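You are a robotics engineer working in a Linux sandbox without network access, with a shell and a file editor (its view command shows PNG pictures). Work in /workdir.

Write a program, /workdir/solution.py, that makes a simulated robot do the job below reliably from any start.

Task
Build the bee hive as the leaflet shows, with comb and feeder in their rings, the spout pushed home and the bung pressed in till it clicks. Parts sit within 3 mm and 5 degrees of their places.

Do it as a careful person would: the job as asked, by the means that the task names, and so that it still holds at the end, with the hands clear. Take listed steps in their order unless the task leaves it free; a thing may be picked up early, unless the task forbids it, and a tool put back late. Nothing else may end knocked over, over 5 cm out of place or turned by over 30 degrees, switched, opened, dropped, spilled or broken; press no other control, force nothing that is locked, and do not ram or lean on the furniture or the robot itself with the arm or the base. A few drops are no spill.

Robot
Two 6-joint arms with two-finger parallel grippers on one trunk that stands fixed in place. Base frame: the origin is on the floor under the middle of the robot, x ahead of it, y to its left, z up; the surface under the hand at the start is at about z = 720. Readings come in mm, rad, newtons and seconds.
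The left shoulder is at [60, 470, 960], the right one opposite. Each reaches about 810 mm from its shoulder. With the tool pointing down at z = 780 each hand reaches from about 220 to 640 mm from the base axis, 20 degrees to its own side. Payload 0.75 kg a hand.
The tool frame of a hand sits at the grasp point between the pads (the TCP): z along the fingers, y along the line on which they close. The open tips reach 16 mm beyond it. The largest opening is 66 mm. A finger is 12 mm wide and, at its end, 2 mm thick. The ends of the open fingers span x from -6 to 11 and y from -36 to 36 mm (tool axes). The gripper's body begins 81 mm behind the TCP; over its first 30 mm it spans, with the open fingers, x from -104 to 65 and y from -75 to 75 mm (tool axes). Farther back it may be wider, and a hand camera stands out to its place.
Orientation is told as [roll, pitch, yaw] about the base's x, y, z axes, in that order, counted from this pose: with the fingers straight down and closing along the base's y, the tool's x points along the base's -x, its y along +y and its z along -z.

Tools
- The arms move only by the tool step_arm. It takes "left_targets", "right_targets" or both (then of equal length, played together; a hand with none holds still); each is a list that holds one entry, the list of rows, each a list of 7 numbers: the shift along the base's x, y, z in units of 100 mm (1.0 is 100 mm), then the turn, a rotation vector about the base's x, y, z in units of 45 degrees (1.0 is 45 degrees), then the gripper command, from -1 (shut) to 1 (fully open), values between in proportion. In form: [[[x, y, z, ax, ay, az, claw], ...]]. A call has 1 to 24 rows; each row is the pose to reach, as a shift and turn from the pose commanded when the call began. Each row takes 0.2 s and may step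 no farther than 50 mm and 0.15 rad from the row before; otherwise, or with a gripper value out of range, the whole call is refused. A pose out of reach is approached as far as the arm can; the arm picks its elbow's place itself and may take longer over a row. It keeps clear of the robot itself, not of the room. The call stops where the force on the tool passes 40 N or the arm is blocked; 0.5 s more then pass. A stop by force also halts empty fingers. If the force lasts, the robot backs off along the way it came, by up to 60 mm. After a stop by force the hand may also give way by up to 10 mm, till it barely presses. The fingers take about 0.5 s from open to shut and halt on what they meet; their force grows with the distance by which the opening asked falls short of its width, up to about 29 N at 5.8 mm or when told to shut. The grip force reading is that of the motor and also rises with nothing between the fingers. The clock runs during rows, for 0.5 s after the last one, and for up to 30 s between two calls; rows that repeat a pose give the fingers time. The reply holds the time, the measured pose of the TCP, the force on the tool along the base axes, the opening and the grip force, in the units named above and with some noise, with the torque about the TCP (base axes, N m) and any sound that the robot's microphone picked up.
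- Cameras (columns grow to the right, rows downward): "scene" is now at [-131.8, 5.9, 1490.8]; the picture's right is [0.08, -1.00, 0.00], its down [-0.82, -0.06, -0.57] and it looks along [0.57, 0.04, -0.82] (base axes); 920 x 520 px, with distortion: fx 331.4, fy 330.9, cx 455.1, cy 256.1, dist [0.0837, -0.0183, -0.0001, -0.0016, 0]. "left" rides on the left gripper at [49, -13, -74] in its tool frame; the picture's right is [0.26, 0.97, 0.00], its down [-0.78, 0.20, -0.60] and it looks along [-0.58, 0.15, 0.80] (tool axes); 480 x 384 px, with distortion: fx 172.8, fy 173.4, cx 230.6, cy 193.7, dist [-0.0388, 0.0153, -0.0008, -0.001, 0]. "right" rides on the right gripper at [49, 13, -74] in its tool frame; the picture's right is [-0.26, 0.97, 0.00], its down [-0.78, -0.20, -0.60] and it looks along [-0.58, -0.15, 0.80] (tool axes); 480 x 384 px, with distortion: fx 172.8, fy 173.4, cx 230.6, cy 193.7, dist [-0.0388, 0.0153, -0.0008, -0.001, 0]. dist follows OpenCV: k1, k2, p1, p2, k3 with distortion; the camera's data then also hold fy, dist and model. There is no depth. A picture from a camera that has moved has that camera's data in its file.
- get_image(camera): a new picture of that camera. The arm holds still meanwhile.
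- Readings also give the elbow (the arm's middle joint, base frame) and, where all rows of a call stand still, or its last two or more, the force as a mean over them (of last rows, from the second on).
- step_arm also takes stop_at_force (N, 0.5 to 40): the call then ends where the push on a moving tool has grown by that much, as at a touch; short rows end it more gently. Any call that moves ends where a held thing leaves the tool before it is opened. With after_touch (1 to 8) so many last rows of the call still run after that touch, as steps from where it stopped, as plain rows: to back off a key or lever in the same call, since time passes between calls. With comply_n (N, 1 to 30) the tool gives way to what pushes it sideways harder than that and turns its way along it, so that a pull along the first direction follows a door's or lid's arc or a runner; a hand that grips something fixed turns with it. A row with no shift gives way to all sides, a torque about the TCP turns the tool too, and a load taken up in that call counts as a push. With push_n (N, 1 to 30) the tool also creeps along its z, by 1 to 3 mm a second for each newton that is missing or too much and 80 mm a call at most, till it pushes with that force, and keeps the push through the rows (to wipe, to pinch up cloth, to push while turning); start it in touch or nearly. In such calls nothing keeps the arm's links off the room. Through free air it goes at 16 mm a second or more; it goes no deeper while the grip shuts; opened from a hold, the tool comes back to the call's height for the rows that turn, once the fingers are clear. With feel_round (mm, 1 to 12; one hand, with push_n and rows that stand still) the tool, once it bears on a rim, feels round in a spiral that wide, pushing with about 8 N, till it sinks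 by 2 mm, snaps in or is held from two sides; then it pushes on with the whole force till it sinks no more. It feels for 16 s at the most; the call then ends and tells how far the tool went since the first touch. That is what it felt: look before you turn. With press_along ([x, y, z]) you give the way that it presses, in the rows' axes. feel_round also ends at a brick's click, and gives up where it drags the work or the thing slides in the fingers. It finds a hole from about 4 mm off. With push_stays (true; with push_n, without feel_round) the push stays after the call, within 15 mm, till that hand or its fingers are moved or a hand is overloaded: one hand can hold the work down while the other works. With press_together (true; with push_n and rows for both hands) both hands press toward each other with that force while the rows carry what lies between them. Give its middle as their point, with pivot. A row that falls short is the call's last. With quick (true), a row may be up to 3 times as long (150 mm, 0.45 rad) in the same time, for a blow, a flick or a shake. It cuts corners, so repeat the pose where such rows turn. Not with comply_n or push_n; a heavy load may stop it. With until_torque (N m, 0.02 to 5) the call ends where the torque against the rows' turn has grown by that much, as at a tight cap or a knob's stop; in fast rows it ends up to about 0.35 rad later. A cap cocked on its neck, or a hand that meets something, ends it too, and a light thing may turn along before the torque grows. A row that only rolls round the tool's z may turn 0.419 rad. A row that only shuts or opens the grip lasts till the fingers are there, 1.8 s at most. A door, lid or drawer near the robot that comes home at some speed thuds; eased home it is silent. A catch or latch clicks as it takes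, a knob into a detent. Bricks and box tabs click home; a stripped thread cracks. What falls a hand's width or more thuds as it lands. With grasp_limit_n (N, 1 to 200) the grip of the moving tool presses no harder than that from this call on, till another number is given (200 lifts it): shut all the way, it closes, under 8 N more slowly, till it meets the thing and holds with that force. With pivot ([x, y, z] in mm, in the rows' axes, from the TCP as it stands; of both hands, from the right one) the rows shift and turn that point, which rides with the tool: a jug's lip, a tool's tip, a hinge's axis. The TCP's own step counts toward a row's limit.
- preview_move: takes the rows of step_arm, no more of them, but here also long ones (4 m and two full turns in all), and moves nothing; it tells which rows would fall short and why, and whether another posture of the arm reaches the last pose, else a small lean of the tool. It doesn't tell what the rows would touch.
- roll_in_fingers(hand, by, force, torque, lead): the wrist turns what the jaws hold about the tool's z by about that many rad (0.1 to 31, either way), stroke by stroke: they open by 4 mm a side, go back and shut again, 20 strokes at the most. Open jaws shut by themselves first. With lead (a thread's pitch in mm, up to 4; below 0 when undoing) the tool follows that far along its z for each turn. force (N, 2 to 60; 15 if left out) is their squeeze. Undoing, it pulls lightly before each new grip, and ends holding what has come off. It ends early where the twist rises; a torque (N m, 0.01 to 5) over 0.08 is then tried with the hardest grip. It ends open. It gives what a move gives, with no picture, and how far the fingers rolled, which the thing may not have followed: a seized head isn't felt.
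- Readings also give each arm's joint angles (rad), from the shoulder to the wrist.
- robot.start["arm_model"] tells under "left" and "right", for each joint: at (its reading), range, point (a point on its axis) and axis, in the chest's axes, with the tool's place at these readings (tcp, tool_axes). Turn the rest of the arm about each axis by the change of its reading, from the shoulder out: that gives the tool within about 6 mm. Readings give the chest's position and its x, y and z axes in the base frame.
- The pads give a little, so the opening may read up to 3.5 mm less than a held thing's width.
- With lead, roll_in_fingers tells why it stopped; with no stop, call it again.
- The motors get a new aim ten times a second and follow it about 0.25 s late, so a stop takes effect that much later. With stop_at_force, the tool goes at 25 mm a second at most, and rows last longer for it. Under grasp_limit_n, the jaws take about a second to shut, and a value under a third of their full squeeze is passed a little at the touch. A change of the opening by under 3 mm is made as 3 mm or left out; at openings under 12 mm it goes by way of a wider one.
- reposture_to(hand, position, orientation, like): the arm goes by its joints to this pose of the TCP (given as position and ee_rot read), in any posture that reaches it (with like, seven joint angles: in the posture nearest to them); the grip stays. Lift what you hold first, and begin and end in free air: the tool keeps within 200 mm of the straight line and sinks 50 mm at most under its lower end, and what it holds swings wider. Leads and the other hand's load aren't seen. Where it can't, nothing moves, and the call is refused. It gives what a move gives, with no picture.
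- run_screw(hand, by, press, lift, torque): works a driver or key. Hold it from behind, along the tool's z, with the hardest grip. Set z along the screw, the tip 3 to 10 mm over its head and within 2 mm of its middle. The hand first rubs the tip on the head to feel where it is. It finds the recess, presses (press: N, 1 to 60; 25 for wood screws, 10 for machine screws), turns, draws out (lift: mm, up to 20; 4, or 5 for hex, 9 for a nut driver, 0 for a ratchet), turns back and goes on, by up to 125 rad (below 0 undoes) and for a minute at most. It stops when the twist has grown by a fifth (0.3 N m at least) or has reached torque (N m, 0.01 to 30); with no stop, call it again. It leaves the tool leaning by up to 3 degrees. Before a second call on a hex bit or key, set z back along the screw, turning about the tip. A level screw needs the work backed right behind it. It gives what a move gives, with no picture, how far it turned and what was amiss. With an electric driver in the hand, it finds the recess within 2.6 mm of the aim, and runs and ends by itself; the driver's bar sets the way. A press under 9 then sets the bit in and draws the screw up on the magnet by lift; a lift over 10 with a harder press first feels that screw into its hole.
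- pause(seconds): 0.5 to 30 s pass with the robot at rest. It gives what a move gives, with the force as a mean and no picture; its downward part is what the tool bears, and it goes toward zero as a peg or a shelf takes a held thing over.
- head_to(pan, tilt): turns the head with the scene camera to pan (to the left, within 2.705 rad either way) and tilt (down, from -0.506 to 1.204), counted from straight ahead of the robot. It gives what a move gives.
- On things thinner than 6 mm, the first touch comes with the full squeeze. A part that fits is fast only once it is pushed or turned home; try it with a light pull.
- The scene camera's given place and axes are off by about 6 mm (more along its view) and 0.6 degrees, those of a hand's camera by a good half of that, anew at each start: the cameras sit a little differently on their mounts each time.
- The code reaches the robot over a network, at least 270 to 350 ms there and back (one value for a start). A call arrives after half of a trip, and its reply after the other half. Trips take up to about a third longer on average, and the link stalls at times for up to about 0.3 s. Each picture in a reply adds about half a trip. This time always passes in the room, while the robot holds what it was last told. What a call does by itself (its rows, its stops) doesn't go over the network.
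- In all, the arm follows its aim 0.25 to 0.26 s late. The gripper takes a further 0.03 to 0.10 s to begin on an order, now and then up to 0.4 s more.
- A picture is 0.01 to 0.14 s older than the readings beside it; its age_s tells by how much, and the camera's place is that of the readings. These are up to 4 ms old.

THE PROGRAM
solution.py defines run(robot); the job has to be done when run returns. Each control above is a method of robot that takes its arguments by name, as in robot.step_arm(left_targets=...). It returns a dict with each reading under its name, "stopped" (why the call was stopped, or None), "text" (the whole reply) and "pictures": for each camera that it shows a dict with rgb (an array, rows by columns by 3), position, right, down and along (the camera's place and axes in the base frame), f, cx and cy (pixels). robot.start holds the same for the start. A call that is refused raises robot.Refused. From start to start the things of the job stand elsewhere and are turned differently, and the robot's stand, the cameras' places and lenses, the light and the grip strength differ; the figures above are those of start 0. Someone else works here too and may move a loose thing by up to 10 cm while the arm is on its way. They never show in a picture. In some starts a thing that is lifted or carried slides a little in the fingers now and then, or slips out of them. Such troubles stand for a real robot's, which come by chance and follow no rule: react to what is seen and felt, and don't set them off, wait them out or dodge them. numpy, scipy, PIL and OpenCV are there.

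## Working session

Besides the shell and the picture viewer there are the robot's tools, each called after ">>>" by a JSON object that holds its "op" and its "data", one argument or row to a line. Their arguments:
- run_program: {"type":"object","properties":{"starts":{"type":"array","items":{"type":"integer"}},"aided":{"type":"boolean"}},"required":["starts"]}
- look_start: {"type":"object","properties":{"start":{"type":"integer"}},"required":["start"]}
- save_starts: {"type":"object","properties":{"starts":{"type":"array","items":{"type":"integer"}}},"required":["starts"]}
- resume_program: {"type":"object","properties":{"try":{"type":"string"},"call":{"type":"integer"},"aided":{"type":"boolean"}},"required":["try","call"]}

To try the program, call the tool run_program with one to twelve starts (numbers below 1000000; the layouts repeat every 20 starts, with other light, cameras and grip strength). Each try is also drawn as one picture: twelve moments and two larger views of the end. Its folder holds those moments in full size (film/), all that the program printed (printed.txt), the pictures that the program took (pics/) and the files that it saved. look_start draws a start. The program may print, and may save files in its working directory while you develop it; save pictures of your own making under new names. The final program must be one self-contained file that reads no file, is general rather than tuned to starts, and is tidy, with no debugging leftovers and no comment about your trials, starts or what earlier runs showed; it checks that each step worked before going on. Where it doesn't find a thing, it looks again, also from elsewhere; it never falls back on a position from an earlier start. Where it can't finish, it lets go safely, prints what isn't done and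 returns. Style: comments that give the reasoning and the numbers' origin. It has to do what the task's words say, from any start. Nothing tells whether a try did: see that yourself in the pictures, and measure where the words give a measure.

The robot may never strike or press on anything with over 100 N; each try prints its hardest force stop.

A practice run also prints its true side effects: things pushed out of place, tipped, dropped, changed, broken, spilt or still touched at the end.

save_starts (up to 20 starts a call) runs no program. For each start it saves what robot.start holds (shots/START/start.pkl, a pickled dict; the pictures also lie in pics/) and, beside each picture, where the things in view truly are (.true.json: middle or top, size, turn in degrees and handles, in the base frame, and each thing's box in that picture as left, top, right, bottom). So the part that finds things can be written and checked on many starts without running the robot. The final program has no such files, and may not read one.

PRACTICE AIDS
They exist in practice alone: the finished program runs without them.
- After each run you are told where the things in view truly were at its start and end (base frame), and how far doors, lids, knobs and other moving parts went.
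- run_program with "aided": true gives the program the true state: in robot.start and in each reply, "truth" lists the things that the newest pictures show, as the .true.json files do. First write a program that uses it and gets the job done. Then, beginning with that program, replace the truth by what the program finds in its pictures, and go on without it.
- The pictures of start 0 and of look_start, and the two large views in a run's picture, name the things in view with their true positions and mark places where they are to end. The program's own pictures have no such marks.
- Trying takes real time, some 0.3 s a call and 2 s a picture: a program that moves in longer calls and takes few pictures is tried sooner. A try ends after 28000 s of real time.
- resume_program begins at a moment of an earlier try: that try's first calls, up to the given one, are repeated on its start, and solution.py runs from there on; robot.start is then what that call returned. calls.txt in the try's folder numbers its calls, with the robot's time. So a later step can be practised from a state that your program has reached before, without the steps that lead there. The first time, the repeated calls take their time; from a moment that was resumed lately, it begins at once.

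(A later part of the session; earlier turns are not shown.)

View /workdir/dev/v.png

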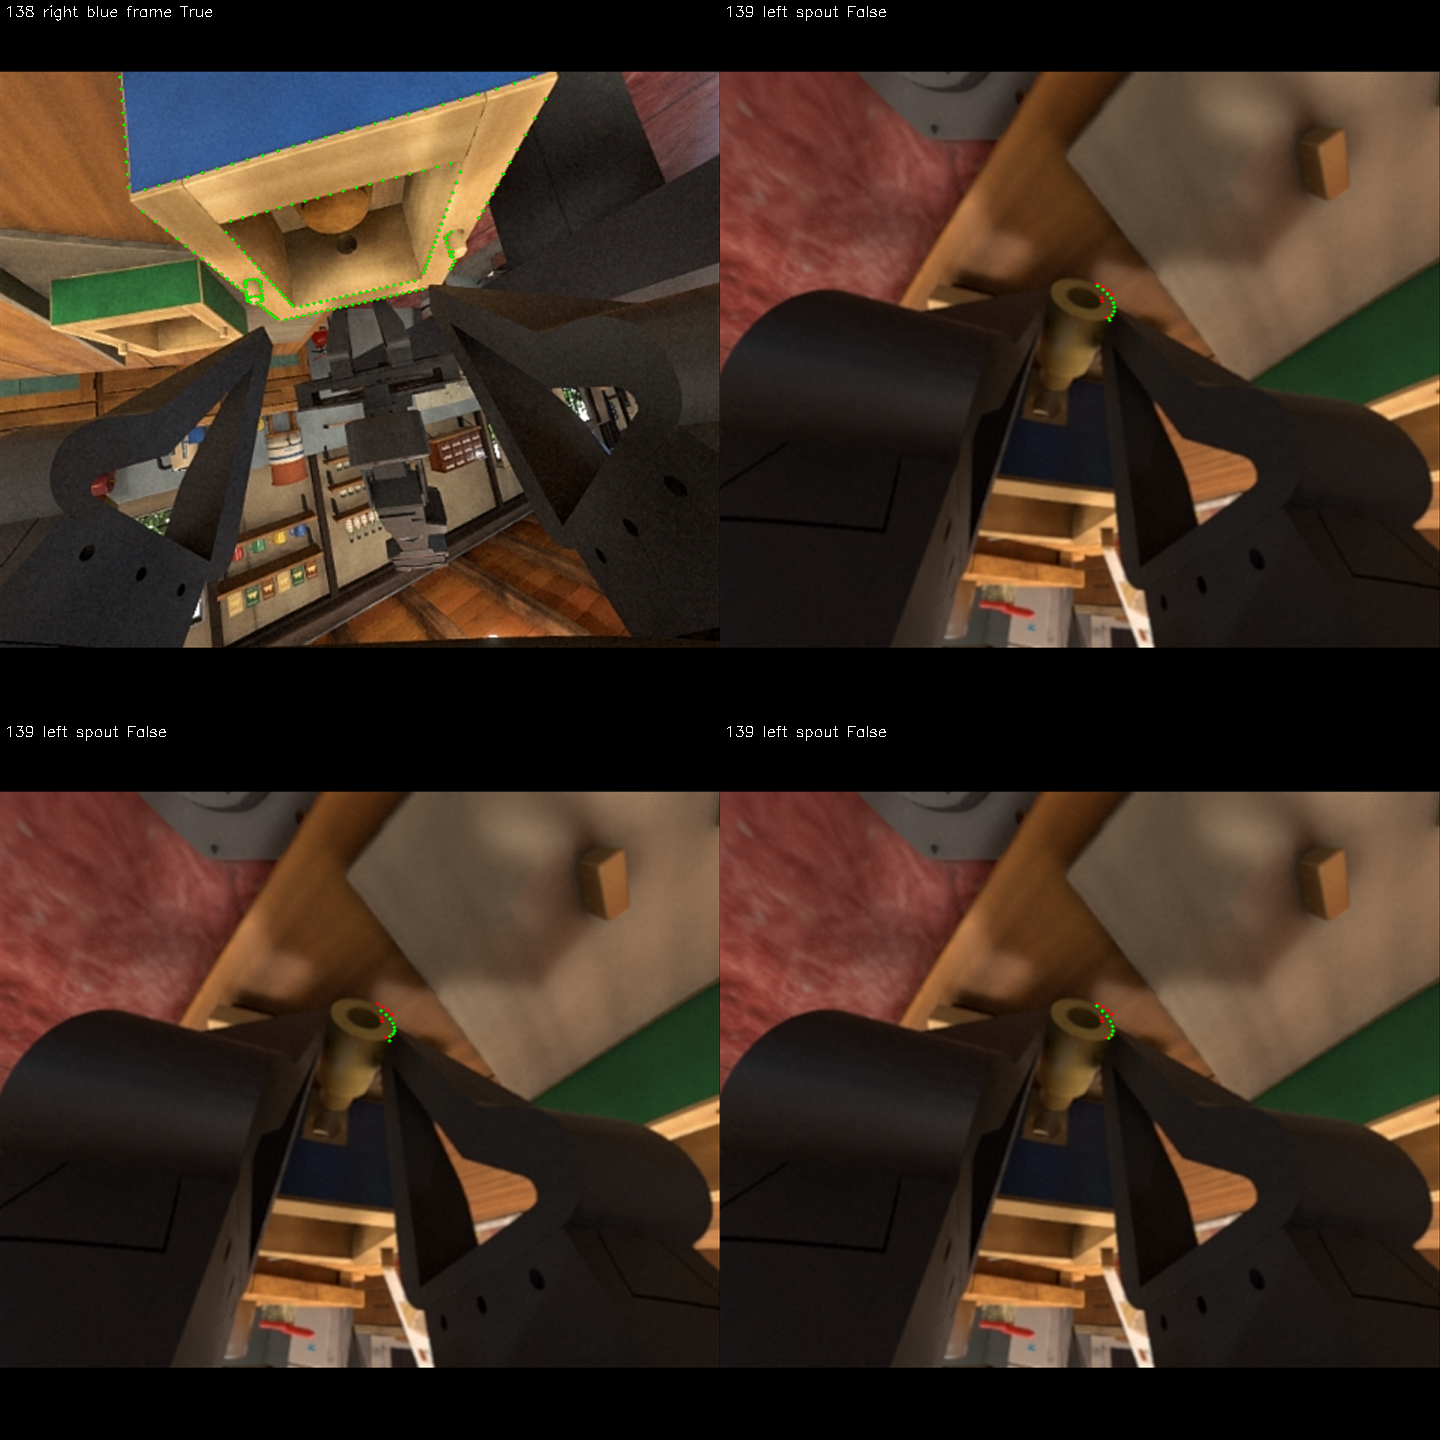

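```bash
cd /workdir/src; wc -l *.py; cat a_geom.py b_shapes.py
```

```text
   171 a_geom.py
   247 b_shapes.py
   194 c_vision.py
    91 d_arm.py
   341 e_world.py
   347 f_rig.py
   936 g_job.py
  2327 total
"""Builds the bee hive of the leaflet with two soft arms and three cameras.

The arms' readings are off by millimetres and degrees, while the pegs and holes
leave about a millimetre. So the program keeps one running estimate (a Kalman
filter) of the arms' errors, the cameras' mounts and every part's pose, and
feeds it by fitting the parts' known edges to the pictures. One hand carries a
part while the other hand's camera watches the joint from the side.

Lengths are in mm. A pose is a 4 x 4 matrix, a twist is (shift, rotation vector).
"""
import collections
import contextlib
import copy
import functools
import itertools

import cv2
import numpy as np
from numpy.lib.stride_tricks import sliding_window_view

DEG = np.pi / 180
X, Y, Z = np.eye(3)
TABLE_Z = 720.0
SIDES = ('left', 'right')


class Setback(Exception):
    """A step went wrong in a way that another attempt may mend."""


class NoWay(Setback):
    """An arm has no clear way. It has not moved."""


# ---------------------------------------------------------------- geometry

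def first(items):
    return items[0]


def norm(v):
    return np.sqrt(np.einsum('...i,...i', v, v, dtype=float))


def unit(v):
    return v / (norm(v)[..., None] + 1e-12)


def rot(vector):
    return cv2.Rodrigues(np.asarray(vector, float))[0]


def rotvec(R):
    return cv2.Rodrigues(np.ascontiguousarray(R))[0].ravel()


def pose(R=np.eye(3), p=0):
    T = np.eye(4)
    T[:3, :3], T[:3, 3] = R, p
    return T


def shift(x, y, z):
    return pose(p=(x, y, z))


def turn(axis, degrees):
    return pose(rot(axis * degrees * DEG))


def inv(T):
    return pose(T[:3, :3].T, -T[:3, :3].T @ T[:3, 3])


def apply(T, points):
    return points @ T[:3, :3].T + T[:3, 3]


def nudge(x):
    return pose(rot(x[3:]), x[:3])


def twist(T):
    return np.r_[T[:3, 3], rotvec(T[:3, :3])]


def adjoint(T):
    """Carries a twist from the frame T into the frame that T is given in."""
    A = np.zeros((6, 6))
    A[:3, :3] = A[3:, 3:] = T[:3, :3]
    A[:3, 3:] = np.cross(T[:3, 3], T[:3, :3].T).T
    return A


def between(A, B, share):
    return A @ nudge(twist(inv(A) @ B) * share)


def aligning(a, b):
    """The least rotation that turns the direction a into b."""
    axis = np.cross(a, b)
    return rot(unit(axis) * np.arctan2(norm(axis), a @ b))


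def heading(v):
    return np.arctan2(v[1], v[0]) / DEG


def wrap(degrees):
    return (degrees + 180) % 360 - 180


def lying(T):
    return abs(T[2, 2]) < 0.7


def spread(mm, degrees, frame=np.eye(4)):
    """Covariance of a twist from its standard deviations along and about a frame's axes."""
    root = adjoint(frame) * np.r_[np.ones(3) * mm, np.ones(3) * degrees * DEG]
    return root @ root.T


def box(x0, x1, y0, y1, z0, z1):
    return [(x0 + x1) / 2, (y0 + y1) / 2, (z0 + z1) / 2,
            abs(x1 - x0) / 2, abs(y1 - y0) / 2, abs(z1 - z0) / 2, 0]


def post(x, y, r, z0, z1):
    return [x, y, (z0 + z1) / 2, r, r, (z1 - z0) / 2, 1]


class Solids:
    """Boxes and cylinders, given as pairs of a pose and a list of box() or post()."""

    def __init__(self, groups):
        rows = np.array([row for _, group in groups for row in group], float)
        poses = np.array([T for T, group in groups for _ in group])
        self.axes, self.half, self.round = poses[:, :3, :3], rows[:, 3:6], rows[:, 6:] > 0
        self.centre = poses[:, :3, 3] + np.einsum('mij,mj->mi', self.axes, rows[:, :3])
        self.size = norm(self.half)

    def distance(self, points, far=70.0):
        """Distance of each point from the nearest solid, below 0 inside, far at most."""
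        middle = points.mean(0)
        near = norm(self.centre - middle) < self.size + norm(points - middle).max() + far
        local = np.abs((points - self.centre[near, None]) @ self.axes[near])
        radial = np.hypot(local[..., 0], local[..., 1])
        local[..., 0] = np.where(self.round[near], radial, local[..., 0])
        local[..., 1] *= ~self.round[near]
        out = local - self.half[near, None]
        return (norm(np.maximum(out, 0)) + np.minimum(out.max(2), 0)).min(0, initial=far)

    def hide(self, points, eye):
        """Which of the points are hidden from the eye."""
        middle = points.sum(0) / max(len(points), 1)
        way = eye - middle
        foot = middle + np.clip((self.centre - middle) @ way / (way @ way), 0, 1)[:, None] * way
        near = norm(self.centre - foot) < self.size + norm(points - middle).max(initial=0)
        start = (points - self.centre[near, None]) @ self.axes[near]
        ray = (eye - points) @ self.axes[near] + 1e-9
        half = self.half[near, None] - 0.4      # so that a solid doesn't hide its own edges
        t1, t2 = (-half - start) / ray, (half - start) / ray
        (x, y, _), (u, v, _) = start.T, ray.T
        a, b = u * u + v * v, x * u + y * v
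        root = np.sqrt(np.maximum(b * b - a * (x * x + y * y - half.T[0] ** 2), 0))
        root[:, ~self.round[near, 0]] = np.inf
        enter = functools.reduce(np.maximum, np.minimum(t1, t2).T, (-b - root) / a)
        leave = functools.reduce(np.minimum, np.maximum(t1, t2).T, (-b + root) / a)
        return ((leave > enter) & (leave > 0) & (leave < 1)).any(1)


# ---------------------------------------------------------------- the kit
# Sizes are those of the kit, measured from close-up pictures. A part's origin
# is the middle of its underside; x runs from peg to peg and -y is the front.

HALF, INNER = 62.5, 44.5            # a frame's outer and inner half width
PEG_X, PEG_R, PEG_H = 53.5, 4.0, 11.0
FLOOR_H, LID_H, BOARD_H = 26.0, 16.0, 8.0
HOLE_Z = 22.4                       # the entrance, over the blue frame's underside
SPOUT_SHANK, SPOUT_LENGTH = 16.0, 44.0
BUNG_SHANK, BUNG_H = 12.0, 28.0


def line(a, b, facing=(0, 0, 0), step=5.0):
    """Rows of (point, tangent, the side from which alone the edge shows)."""
    a, b = np.array(a, float), np.array(b, float)
    n = max(2, round(norm(b - a) / step))
    share = np.linspace(0, 1, n + 2)[1:-1, None]
    return np.c_[a + share * (b - a), np.tile(np.r_[unit(b - a), facing], (n, 1))]


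def circle(x, y, z, r, facing=(0, 0, 0)):
    a = np.linspace(0, 2 * np.pi, int(np.clip(3 * r, 10, 30)), endpoint=False)
    return np.c_[x + r * np.cos(a), y + r * np.sin(a), z + 0 * a,
                 -np.sin(a), np.cos(a), 0 * a, np.tile(facing, (len(a), 1))]


def ring_edges(inner, outer, z0, z1):
    """A low ring: its foot shows outside on the near side, inside on the far side."""
    rows = [circle(0, 0, z1, inner), circle(0, 0, z1, outer)]
    for r, sign in ((inner, -1), (outer, 1)):
        rows.append(circle(0, 0, z0, r))
        rows[-1][:, 6:] = sign * unit(rows[-1][:, :3] * (1, 1, 0)) - 0.3 * Z
    return rows


def moved(T, rows):
    """Moves rows of a point followed by directions."""
    turned = rows[:, 3:].reshape(len(rows), -1, 3) @ T[:3, :3].T
    return np.c_[apply(T, rows[:, :3]), turned.reshape(len(rows), -1)]


def box_edges(solid, step=7.0):
    centre, half = np.array(solid[:3]), np.array(solid[3:6])
    corners = [np.array(c) for c in itertools.product((-1, 1), repeat=3)]
    return np.vstack([line(centre + a * half, centre + b * half, step=step)
                      for a, b in itertools.combinations(corners, 2) if (a != b).sum() == 1])


def grid(xs, ys, zs):
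    return np.array(list(itertools.product(xs, ys, zs)), float)


def spots(points, facing):
    """Rows of (point, normal) at which a surface's colour is looked up."""
    return np.c_[points, np.broadcast_to(facing, points.shape)]


def ring_spots(r, z, facing=None):
    a = np.arange(12) * np.pi / 6
    out = np.c_[np.cos(a), np.sin(a), 0 * a]
    return spots(r * out + z * Z, out if facing is None else facing)


class Shape:
    """What a part fills and what it looks like.

    cones are (x, y, r0, z0, r1, z1): their outlines depend on the viewpoint.
    colours are pairs of a colour's name and spots() of that colour.
    yaws are the turns that a search has to try, twins the further turns after
    which the part looks nearly the same, rests its poses over its footprint (the
    usual one first), levels the heights at which other parts can lie on it, and
    blur the mm by which its edges may differ from these.
    """

    def __init__(self, solids, edges, colours, cones=(), yaws=(0,), twins=(),
                 rests=(np.eye(4),), levels=(), blur=0.25):
        self.solids, self.edges, self.cones = solids, np.vstack(edges), cones
        self.yaws, self.twins, self.rests, self.levels, self.blur = yaws, twins, rests, levels, blur
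        self.spots = np.vstack([points for _, points in colours])
        self.spot_colours = np.concatenate(
            [[list(COLOURS).index(name)] * len(points) for name, points in colours])
        self.body = Solids([(np.eye(4), solids)])
        self.skin = np.vstack([self.edges[::2, :3], self.spots[:, :3]])
        low, high = self.edges[:, :3].min(0), self.edges[:, :3].max(0)
        self.centre, self.half = (low + high) / 2, (high - low) / 2
        self.radius = self.half.max()
        self.round = all(solid[6] for solid in solids)

    def outline(self, eye):
        """Rows of (point, tangent) of the edges that show from the eye."""
        edges = self.edges
        rows = [edges[((eye - edges[:, :3]) * edges[:, 6:]).sum(1) >= 0, :6]]
        for x, y, r0, z0, r1, z1 in self.cones:
            slope = (r1 - r0) / (z1 - z0)
            cos = (r0 + slope * (eye[2] - z0)) / (np.hypot(eye[0] - x, eye[1] - y) + 1e-9)
            if abs(cos) < 1:
                rise = np.linspace(0, z1 - z0, round((z1 - z0) / 3) + 2)[1:-1, None]
                for a in np.arctan2(eye[1] - y, eye[0] - x) + np.arccos(cos) * np.array([-1, 1]):
                    out = np.array([np.cos(a), np.sin(a), 0])
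                    along = Z + slope * out
                    rows.append(np.c_[(x, y, z0) + r0 * out + rise * along,
                                      np.tile(unit(along), (len(rise), 1))])
        rows = np.vstack(rows)
        return rows[~self.body.hide(rows[:, :3], eye)]


def pegs(z):
    """Solids, edges and cones of the two pegs, whose tops are chamfered."""
    xs, neck = (-PEG_X, PEG_X), z + PEG_H - 1.4
    return ([post(x, 0, PEG_R, z, neck) for x in xs] + [post(x, 0, 2.6, neck, z + PEG_H) for x in xs],
            [circle(x, 0, height, PEG_R) for x in xs for height in (z, neck)],
            [(x, 0, PEG_R, z, PEG_R, neck) for x in xs])


def frame_shape(paint, h, inside=()):
    solids, edges, cones = pegs(h)
    solids += [box(s * INNER, s * HALF, -HALF, HALF, 0, h) for s in (-1, 1)]
    solids += [box(-HALF, HALF, s * INNER, s * HALF, 0, h) for s in (-1, 1)]
    edges += list(inside)
    colours = []
    # The paint stops 1.5 mm short of the wood's edges and stands 0.3 mm proud.
    # Where a painted face shows, the paint's rim is the clearer edge, except at
    # a corner that stands against the background.
    x, y, z0, z1 = HALF - 1.2, -HALF - 0.3, 1.4, h - 1.7
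    for angle in (0, 90, 180, 270):
        side = [line((-x, y, z1), (x, y, z1), -Y),
                line((-HALF, -HALF, h), (HALF, -HALF, h), Y),
                line((-INNER, -INNER, h), (INNER, -INNER, h))]
        for s in (-1, 1):
            side += [line((s * x, y, z0), (s * x, y, z1), s * X),
                     line((s * HALF, -HALF, 0), (s * HALF, -HALF, h), -s * X),
                     line((s * 9, y, z0), (s * x, y, z0), -Y)]
        if paint == 'blue' and angle == 0:
            # The entrance lies in a bare patch, 21 wide and 32.4 high.
            side += [line((s * 10.6, y, z0), (s * 10.6, y, 32.4), -Y, 4) for s in (-1, 1)]
            side += [line((-10.6, y, 32.4), (10.6, y, 32.4), -Y, 4),
                     moved(shift(0, -HALF, HOLE_Z) @ turn(X, 90), circle(0, 0, 0, 7.4, Z))]
        T = turn(Z, angle)
        edges.append(moved(T, np.vstack(side)))
        face = grid((-50, -35, -20, 20, 35, 50), [y], (0.3 * h, 0.7 * h))
        colours += [(paint, moved(T, spots(face, -Y))),
                    ('wood', moved(T, spots(grid((-30, 30), [-PEG_X], [h]), Z)))]
    if paint == 'blue':
        return Shape(solids, edges, colours, cones, range(0, 90, 9), (90, 180, 270), levels=[h + 5])
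    solids.append(box(-INNER, INNER, -INNER, INNER, 0, 5))
    return Shape(solids, edges, colours, cones, range(0, 90, 9), (90,), levels=[5, h + 5])


def floor_shape():
    """The origin is under the ring; the landing board adds 30 mm in front."""
    solids, edges, cones = pegs(FLOOR_H)
    plate = box(-HALF, HALF, -HALF - 30, HALF, 14, FLOOR_H)
    solids += [plate, box(-HALF + 6, HALF - 6, -HALF - 25, HALF - 5, 0, 14)]
    edges += [box_edges(plate, 5)] + ring_edges(27, 31, FLOOR_H, FLOOR_H + 5)
    top = grid((-52, -38, 38, 52), (-65, -40, -15, 20, 50), [FLOOR_H])
    return Shape(solids, edges, [('wood', spots(top, Z))], cones, range(0, 180, 9), (180,),
                 levels=[FLOOR_H + 2])


def lid_shape():
    solids = [box(-HALF, HALF, -HALF, HALF, 0, LID_H)]
    solids += [box(-HALF, HALF, s * 41, s * 57.5, LID_H, 31.5) for s in (-1, 1)]
    edges = [box_edges(solid) for solid in solids]
    edges += [circle(0, 0, LID_H, 9.45)] + [circle(x, 0, LID_H, 4.5) for x in (-PEG_X, PEG_X)]
    xs = (-50, -30, 30, 50)
    colours = [('red', spots(grid(xs + (-10, 10), (-49, 49), [31.5]), Z)),
               ('pink', spots(grid(xs, (-18, 18), [LID_H]), Z))]
    return Shape(solids, edges, colours, yaws=range(0, 180, 9), levels=[LID_H])


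def round_shape(colour, tiers, extra=(), usually_lies=False, **more):
    """A turned part from its tiers (r0, z0, r1, z1). It may stand, lie with its x up, or be upturned."""
    edges = [circle(0, 0, z, r) for r0, z0, r1, z1 in tiers for r, z in ((r0, z0), (r1, z1))]
    faces = [ring_spots(max(r0, r1), z0 + (z1 - z0) * s)
             for r0, z0, r1, z1 in tiers for s in (0.3, 0.7)]
    (foot_r, foot, _, _), (_, _, top_r, top) = tiers[0], tiers[-1]
    faces += [ring_spots(0.6 * top_r, top, Z), ring_spots(0.6 * foot_r, foot, -Z)]
    rests = [np.eye(4), shift(top / 2, 0, max(tier[2] for tier in tiers)) @ turn(Y, -90),
             shift(0, 0, top) @ turn(Y, 180)]
    return Shape([post(0, 0, (r0 + r1) / 2, z0, z1) for r0, z0, r1, z1 in tiers],
                 edges + list(extra), [(colour, np.vstack(faces))],
                 [(0, 0, *tier) for tier in tiers], rests=rests[usually_lies:], **more)


def board_shape():
    """A parts board. Its rim, along +y, is on the far side from the robot."""
    solids = [box(-150, 150, -155, 155, 0, BOARD_H), box(-150, 150, 147, 155, 0, 30)]
    top = grid((-138, -70, 0, 70, 138), (-143, -70, 0, 60, 115), [BOARD_H])
    return Shape(solids, [box_edges(solid, 16) for solid in solids],
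                 [('grey', spots(top, Z))], yaws=range(-105, -74, 5))


def fingertips_shape():
    """The open fingers' outlines in the tool's frame, as the hands' cameras see them."""
    edges, dark = [], []
    for s in (-1, 1):
        a, b = np.array([8.65, s * 33.1, 16.05]), np.array([-1.5, s * 32.9, 15.7])
        edges += [line(a, b, step=1.3), line(a, a + (7.65, s * 14.45, -36), step=3),
                  line(b, b + (-6.25, s * 1.5, -20), step=2.5)]
        dark += [(3.5 + x * (3 + 0.2 * k), s * 33, 14 - k) for x in (-1, 1) for k in (0, 6, 12)]
    return Shape([box(0, 1, 0, 1, -200, -199)], edges, [('black', spots(np.array(dark), -Z))])


# A tint is (log green/red, log blue/red, log brightness). Each picture is shifted
# till the table has this one, which takes out the light and the camera's cast.
TABLE_TINT = np.array([-0.44, -0.99, 4.61])
# Mean and scatter of each material's hue (degrees), saturation and brightness.
COLOURS = {
    'grey': ((-114.5, 0.5, 4.75), (5, 0.1, 0.35)),
    'wood': ((-111, 0.78, 5.1), (2.5, 0.1, 0.2)),
    'blue': ((68, 0.7, 4.05), (14, 0.25, 0.4)),
    'green': ((-28, 0.43, 3.8), (24, 0.13, 0.35)),
    'yellow': ((-103.8, 1.77, 4.1), (2, 0.25, 0.3)),
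    'red': ((-128.8, 1.87, 4.53), (2.5, 0.3, 0.3)),
    'pink': ((-119.3, 1.21, 4.78), (1.5, 0.13, 0.2)),
    'wax': ((-109.7, 1.18, 4.5), (1.5, 0.2, 0.4)),
    'orange': ((-111, 2.1, 3.9), (2.5, 0.35, 0.4)),
    'cork': ((-113.2, 0.92, 4.65), (1.8, 0.14, 0.45)),
    'straw': ((-106.7, 0.85, 4.7), (1.8, 0.14, 0.45)),
    'black': ((0, 0.2, 3.3), (1000, 0.25, 0.6)),
}

HONEY_FRAME = frame_shape('yellow', 40, ring_edges(16.5, 20, 5, 9) + [
    line((-INNER, y, 5), (INNER, y, 5)) for y in (-34.5, 34.5)])
SHAPES = {
    'lid': lid_shape(),
    'blue frame': frame_shape('blue', 60),
    'green frame': frame_shape('green', 45, [circle(0, 0, 5, 30)]),
    'first yellow frame': HONEY_FRAME,
    'second yellow frame': HONEY_FRAME,
    'floor': floor_shape(),
    'first board': board_shape(),
    'second board': board_shape(),
    # The comb is four rounded discs, and its ring hides the lowest 5 mm.
    'comb': round_shape('wax', [(25, 5, 25, 6), (24, 10, 24, 14), (22, 18, 22, 22), (18, 26, 18, 30)], blur=0.7),
    'feeder': round_shape('orange', [(15, 0, 17, 27.7)], [circle(0, 0, 27.7, 14.9)]),
    # The spout's z runs from its nose to its mouth, and it rests on its side.
    'spout': round_shape('straw', [(6.85, 0, 6.85, SPOUT_SHANK),
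                                   (11, SPOUT_SHANK, 11, SPOUT_LENGTH)],
                         [circle(0, 0, SPOUT_LENGTH, 5.7)], usually_lies=True),
    'bung': round_shape('cork', [(9, 0, 9, BUNG_SHANK), (13.8, BUNG_SHANK, 13.8, BUNG_H)]),
}
IN_CHOCKS = SHAPES['spout'].rests[0]
FINGERTIPS = fingertips_shape()
BOARDS = ('first board', 'second board')
```

```bash
cd /workdir/src; cat c_vision.py
```

```text
# ---------------------------------------------------------------- pictures

DIRECTIONS = 12     # edge directions are told apart in steps of 15 degrees
BORDER = 60         # px of empty margin round the evidence maps


def geometric_mean(maps, reach):
    return np.prod(maps, 0) ** (1 / len(maps)) if maps else np.zeros((2 * reach + 1,) * 2)


class Picture:
    """A camera's picture and the evidence of edges and colours in it."""

    def __init__(self, camera, data):
        self.camera = camera
        self.rgb = np.asarray(data['rgb'], np.float32)
        self.size = np.array(self.rgb.shape[1::-1])
        self.K = np.array([[data['f'], 0, data['cx']], [0, data['fy'], data['cy']], [0, 0, 1]])
        self.dist = np.array(data['dist'], float)
        u, _, v = np.linalg.svd(np.array([data['right'], data['down'], data['along']]).T)
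        self.told = pose(u @ v, data['position'])
        self.maps = None

    def pixels(self, points):
        """Projects points of the camera's frame; those behind it land far outside."""
        xy = points[..., :2] / np.maximum(points[..., 2:], 1e-3)
        x, y = xy[..., 0], xy[..., 1]
        r2 = np.minimum(x * x + y * y, 3)
        k1, k2, p1, p2 = self.dist[:4]
        gain = 1 + k1 * r2 + k2 * r2 * r2
        bent = np.stack([x * gain + 2 * p1 * x * y + p2 * (r2 + 2 * x * x),
                         y * gain + 2 * p2 * x * y + p1 * (r2 + 2 * y * y)], -1)
        return bent * self.K.diagonal()[:2] + self.K[:2, 2]

    def ray(self, uv):
        xy = cv2.undistortPoints(np.reshape(uv, (1, 1, 2)).astype(float), self.K, self.dist)
        return unit(np.r_[xy.ravel(), 1])

    def within(self, uv):
        return ((uv > 3) & (uv < self.size - 4)).all(-1)

    def sample(self, uv):
        uv = uv.astype(np.float32)
        return cv2.remap(self.rgb, uv[..., 0], uv[..., 1], cv2.INTER_CUBIC,
                         borderMode=cv2.BORDER_REPLICATE)

    def shades(self):
        """Hue, saturation and brightness of each pixel, balanced on the table."""
        log = np.log(cv2.GaussianBlur(self.rgb, (0, 0), 0.6) + 10)
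        tints = np.dstack([log[..., 1] - log[..., 0], log[..., 2] - log[..., 0], log.mean(2)])
        table = grid(range(300, 720, 10), range(-600, 600, 10), [TABLE_Z])
        uv = self.pixels(apply(inv(self.told), table))
        u, v = uv[self.within(uv)].astype(int).T
        offsets, cast = tints[v, u] - TABLE_TINT, np.zeros(3)
        for _ in range(8):      # mean shift to the commonest tint near the table's
            weight = np.exp(-0.5 * (((offsets - cast) / (0.07, 0.15, 0.3)) ** 2).sum(1))
            cast = weight @ offsets / (weight.sum() + 5)
        a, b, brightness = np.moveaxis(tints - np.float32(cast), 2, 0)
        return np.degrees(np.arctan2(b, a)), np.hypot(a, b), brightness

    def prepare(self):
        """One map of 0 to 1 for each edge direction, then one for each colour."""
        log = cv2.GaussianBlur(np.log(self.rgb + 12), (0, 0), 0.9)
        gx, gy = cv2.Sobel(log, -1, 1, 0) / 8, cv2.Sobel(log, -1, 0, 1) / 8
        xx, xy, yy = (gx * gx).sum(2), (gx * gy).sum(2), (gy * gy).sum(2)
        maps = []
        for a in np.arange(DIRECTIONS) * np.pi / DIRECTIONS:
            c, s = float(np.cos(a)), float(np.sin(a))
            across = np.maximum(xx * c * c + 2 * xy * c * s + yy * s * s, 0)
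            edge = np.maximum(np.sqrt(across) - 1.5 * np.sqrt(np.abs(xx + yy - across)), 0)
            maps.append(cv2.GaussianBlur(edge / (edge + 0.05), (0, 0), 0.9))
        shades = self.shades()
        for mean, scatter in COLOURS.values():
            off = sum(((shade - m) / s) ** 2 for shade, m, s in zip(shades, mean, scatter))
            maps.append(1 / (1 + (off / 6) ** 2))
        self.maps = np.pad(np.array(maps), ((0, 0), (BORDER, BORDER), (BORDER, BORDER)))

    def edge_offsets(self, uv, normal, reach):
        """How far along each normal the likeliest edge lies, and its weight."""
        steps = np.arange(-reach - 1, reach + 1.01, 0.5)
        across = uv[:, None] + steps[:, None] * normal[:, None]
        along = (normal[:, ::-1] * (1, -1))[:, None]
        profile = sum(self.sample(across + k * along) for k in (-1, 0, 1)) / 3
        slope, steps = norm(profile[:, 2:] - profile[:, :-2]), steps[2:-2]
        before, middle, after = slope[:, :-2], slope[:, 1:-1], slope[:, 2:]
        peaks = (middle >= before) & (middle > after) & (middle > 3)    # 3: the grain
        merit = peaks * np.sqrt(middle) * np.exp(-(steps / reach) ** 2)
        best = np.arange(len(uv)), merit.argmax(1)
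        a, b, c = before[best], middle[best], after[best]
        offset = steps[best[1]] + 0.25 * (a - c) / np.minimum(a - 2 * b + c, -1e-6)
        return np.where(peaks[best], offset, 0), peaks[best] * b / (b + 8)


class Sight:
    """One shape in one picture. Poses are the part's, in the camera's frame."""

    def __init__(self, picture, shape, blockers):
        self.picture, self.shape, self.blockers = picture, shape, blockers

    def shows(self, T, points):
        seen = apply(T, points)
        return self.picture.within(self.picture.pixels(seen)) & ~self.blockers.hide(seen, 0 * Z)

    def edges(self, T):
        """The edges in view, and their share of those that the part turns to us."""
        rows = self.shape.outline(inv(T)[:3, 3])
        shown = self.shows(T, rows[:, :3])
        return rows[shown], shown.mean() if len(rows) else 0

    def project(self, T, rows):
        uv = self.picture.pixels(apply(T, rows[:, :3]))
        along = unit(self.picture.pixels(apply(T, rows[:, :3] + 0.2 * rows[:, 3:])) - uv)
        return uv, along[:, ::-1] * (-1, 1)

    def evidence(self, T, reach):
        """Mean edge and colour evidence for all shifts of up to reach px."""
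        shape, picture = self.shape, self.picture
        windows = sliding_window_view(picture.maps, (2 * reach + 1,) * 2, (1, 2))

        def mean(channel, uv, weight):
            u, v = (np.round(uv).astype(int) + BORDER - reach).T
            return np.tensordot(np.float32(weight / weight.sum()), windows[channel, v, u], 1)

        rows, share = self.edges(T)
        uv, normal = self.project(T, rows)
        direction = np.round(np.arctan2(normal[:, 1], normal[:, 0]) / np.pi * DIRECTIONS)
        direction = direction.astype(int) % DIRECTIONS
        # A round part's few edges have to be there in all directions, or a straight line would pass for it.
        sectors = [direction // 4 == k for k in range(3)] if shape.round else [direction >= 0]
        edge = geometric_mean([mean(direction[these], uv[these], np.ones(these.sum()))
                               for these in sectors if these.sum() > len(uv) / 10], reach)
        # A few edges would match anything, so over half hidden counts against a pose.
        edge *= min(1, 2 * share)
        eye, points = inv(T)[:3, 3], shape.spots[:, :3]
        facing = (unit(eye - points) * shape.spots[:, 3:]).sum(1) - 0.15
        shown = (facing > 0) & self.shows(T, points) & ~shape.body.hide(points, eye)
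        # Likewise each colour that should show has to be there.
        groups = [(index, shown & (shape.spot_colours == index)) for index in np.unique(shape.spot_colours)]
        return edge, geometric_mean([mean(DIRECTIONS + index, picture.pixels(apply(T, points[these])), facing[these])
                                     for index, these in groups if facing[these].sum() > 1], reach)

    def match(self, T, reach):
        """The best shift of the pose across the picture, as (score, pose)."""
        edge, colour = self.evidence(T, reach)
        score = edge * (0.1 + colour)
        v, u = np.unravel_index(score.argmax(), score.shape)
        centre = apply(T, self.shape.centre)
        there = self.picture.ray(self.picture.pixels(centre) + (u - reach, v - reach))
        return score[v, u], pose(aligning(centre, there)) @ T

    def support(self, T):
        """Edges that are found speak for a pose, edges that are missing against it."""
        return (self.evidence(T, 1)[0].max() - 0.25) * len(self.edges(T)[0])

    def hunt(self, T, doubt, reach):
        """The likeliest few poses within the doubt: random tries, ever closer round the best."""
        root, rng = np.linalg.cholesky(doubt), np.random.default_rng(0)
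        centre, best = self.shape.centre, [T]
        for scale, reach in ((1, reach), (0.8, min(reach, 10)), (0.5, 5), (0.3, 3))[:2 + 2 * (reach > 8)]:
            tries = list(best)
            for seed in itertools.islice(itertools.cycle(best), 28):
                U = seed @ nudge(scale * root @ rng.standard_normal(6))
                tries.append(pose(aligning(apply(U, centre), apply(seed, centre))) @ U)
            best = [U for _, U in sorted((self.match(U, reach) for U in tries), key=first)[-4:]]
        return best

    def fit(self, T, doubt, reaches=(4, 3, 2, 1.5, 1.5)):
        """Fits the edges, starting at T; doubt is the covariance that ties the fit to T.

        Gives the pose, the information that the edges alone hold about a twist
        of it (matrix and vector), and the share of the edges that were met.
        """
        start, tie = T, np.linalg.inv(doubt)
        for reach in reaches:
            rows, _ = self.edges(T)
            if len(rows) < 12:
                return T, np.zeros((6, 6)), np.zeros(6), 0
            points = rows[:, :3]
            uv, normal = self.project(T, rows)
            offset, strength = self.picture.edge_offsets(uv, normal, reach)
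            slope = np.stack([((self.picture.pixels(apply(T, points + 0.1 * e)) - uv) * normal).sum(1)
                              for e in np.eye(3)], 1) / 0.1
            J = np.c_[slope, np.cross(points, slope)]
            J[:, 5] *= not self.shape.round
            back, x = twist(inv(T) @ start), np.zeros(6)
            for _ in range(4):
                # Neighbouring points err alike: all count as 30 points of 0.3 px.
                met = strength / (1 + ((offset - J @ x) / (0.35 * reach)) ** 2) ** 2
                weighted = J.T * met * min(1, 30 / len(rows)) / 0.3 ** 2
                x = np.linalg.solve(weighted @ J + tie, weighted @ offset + tie @ back)
            T = T @ nudge(x)
        return T, weighted @ J, weighted @ (offset - J @ x), met.mean()
```

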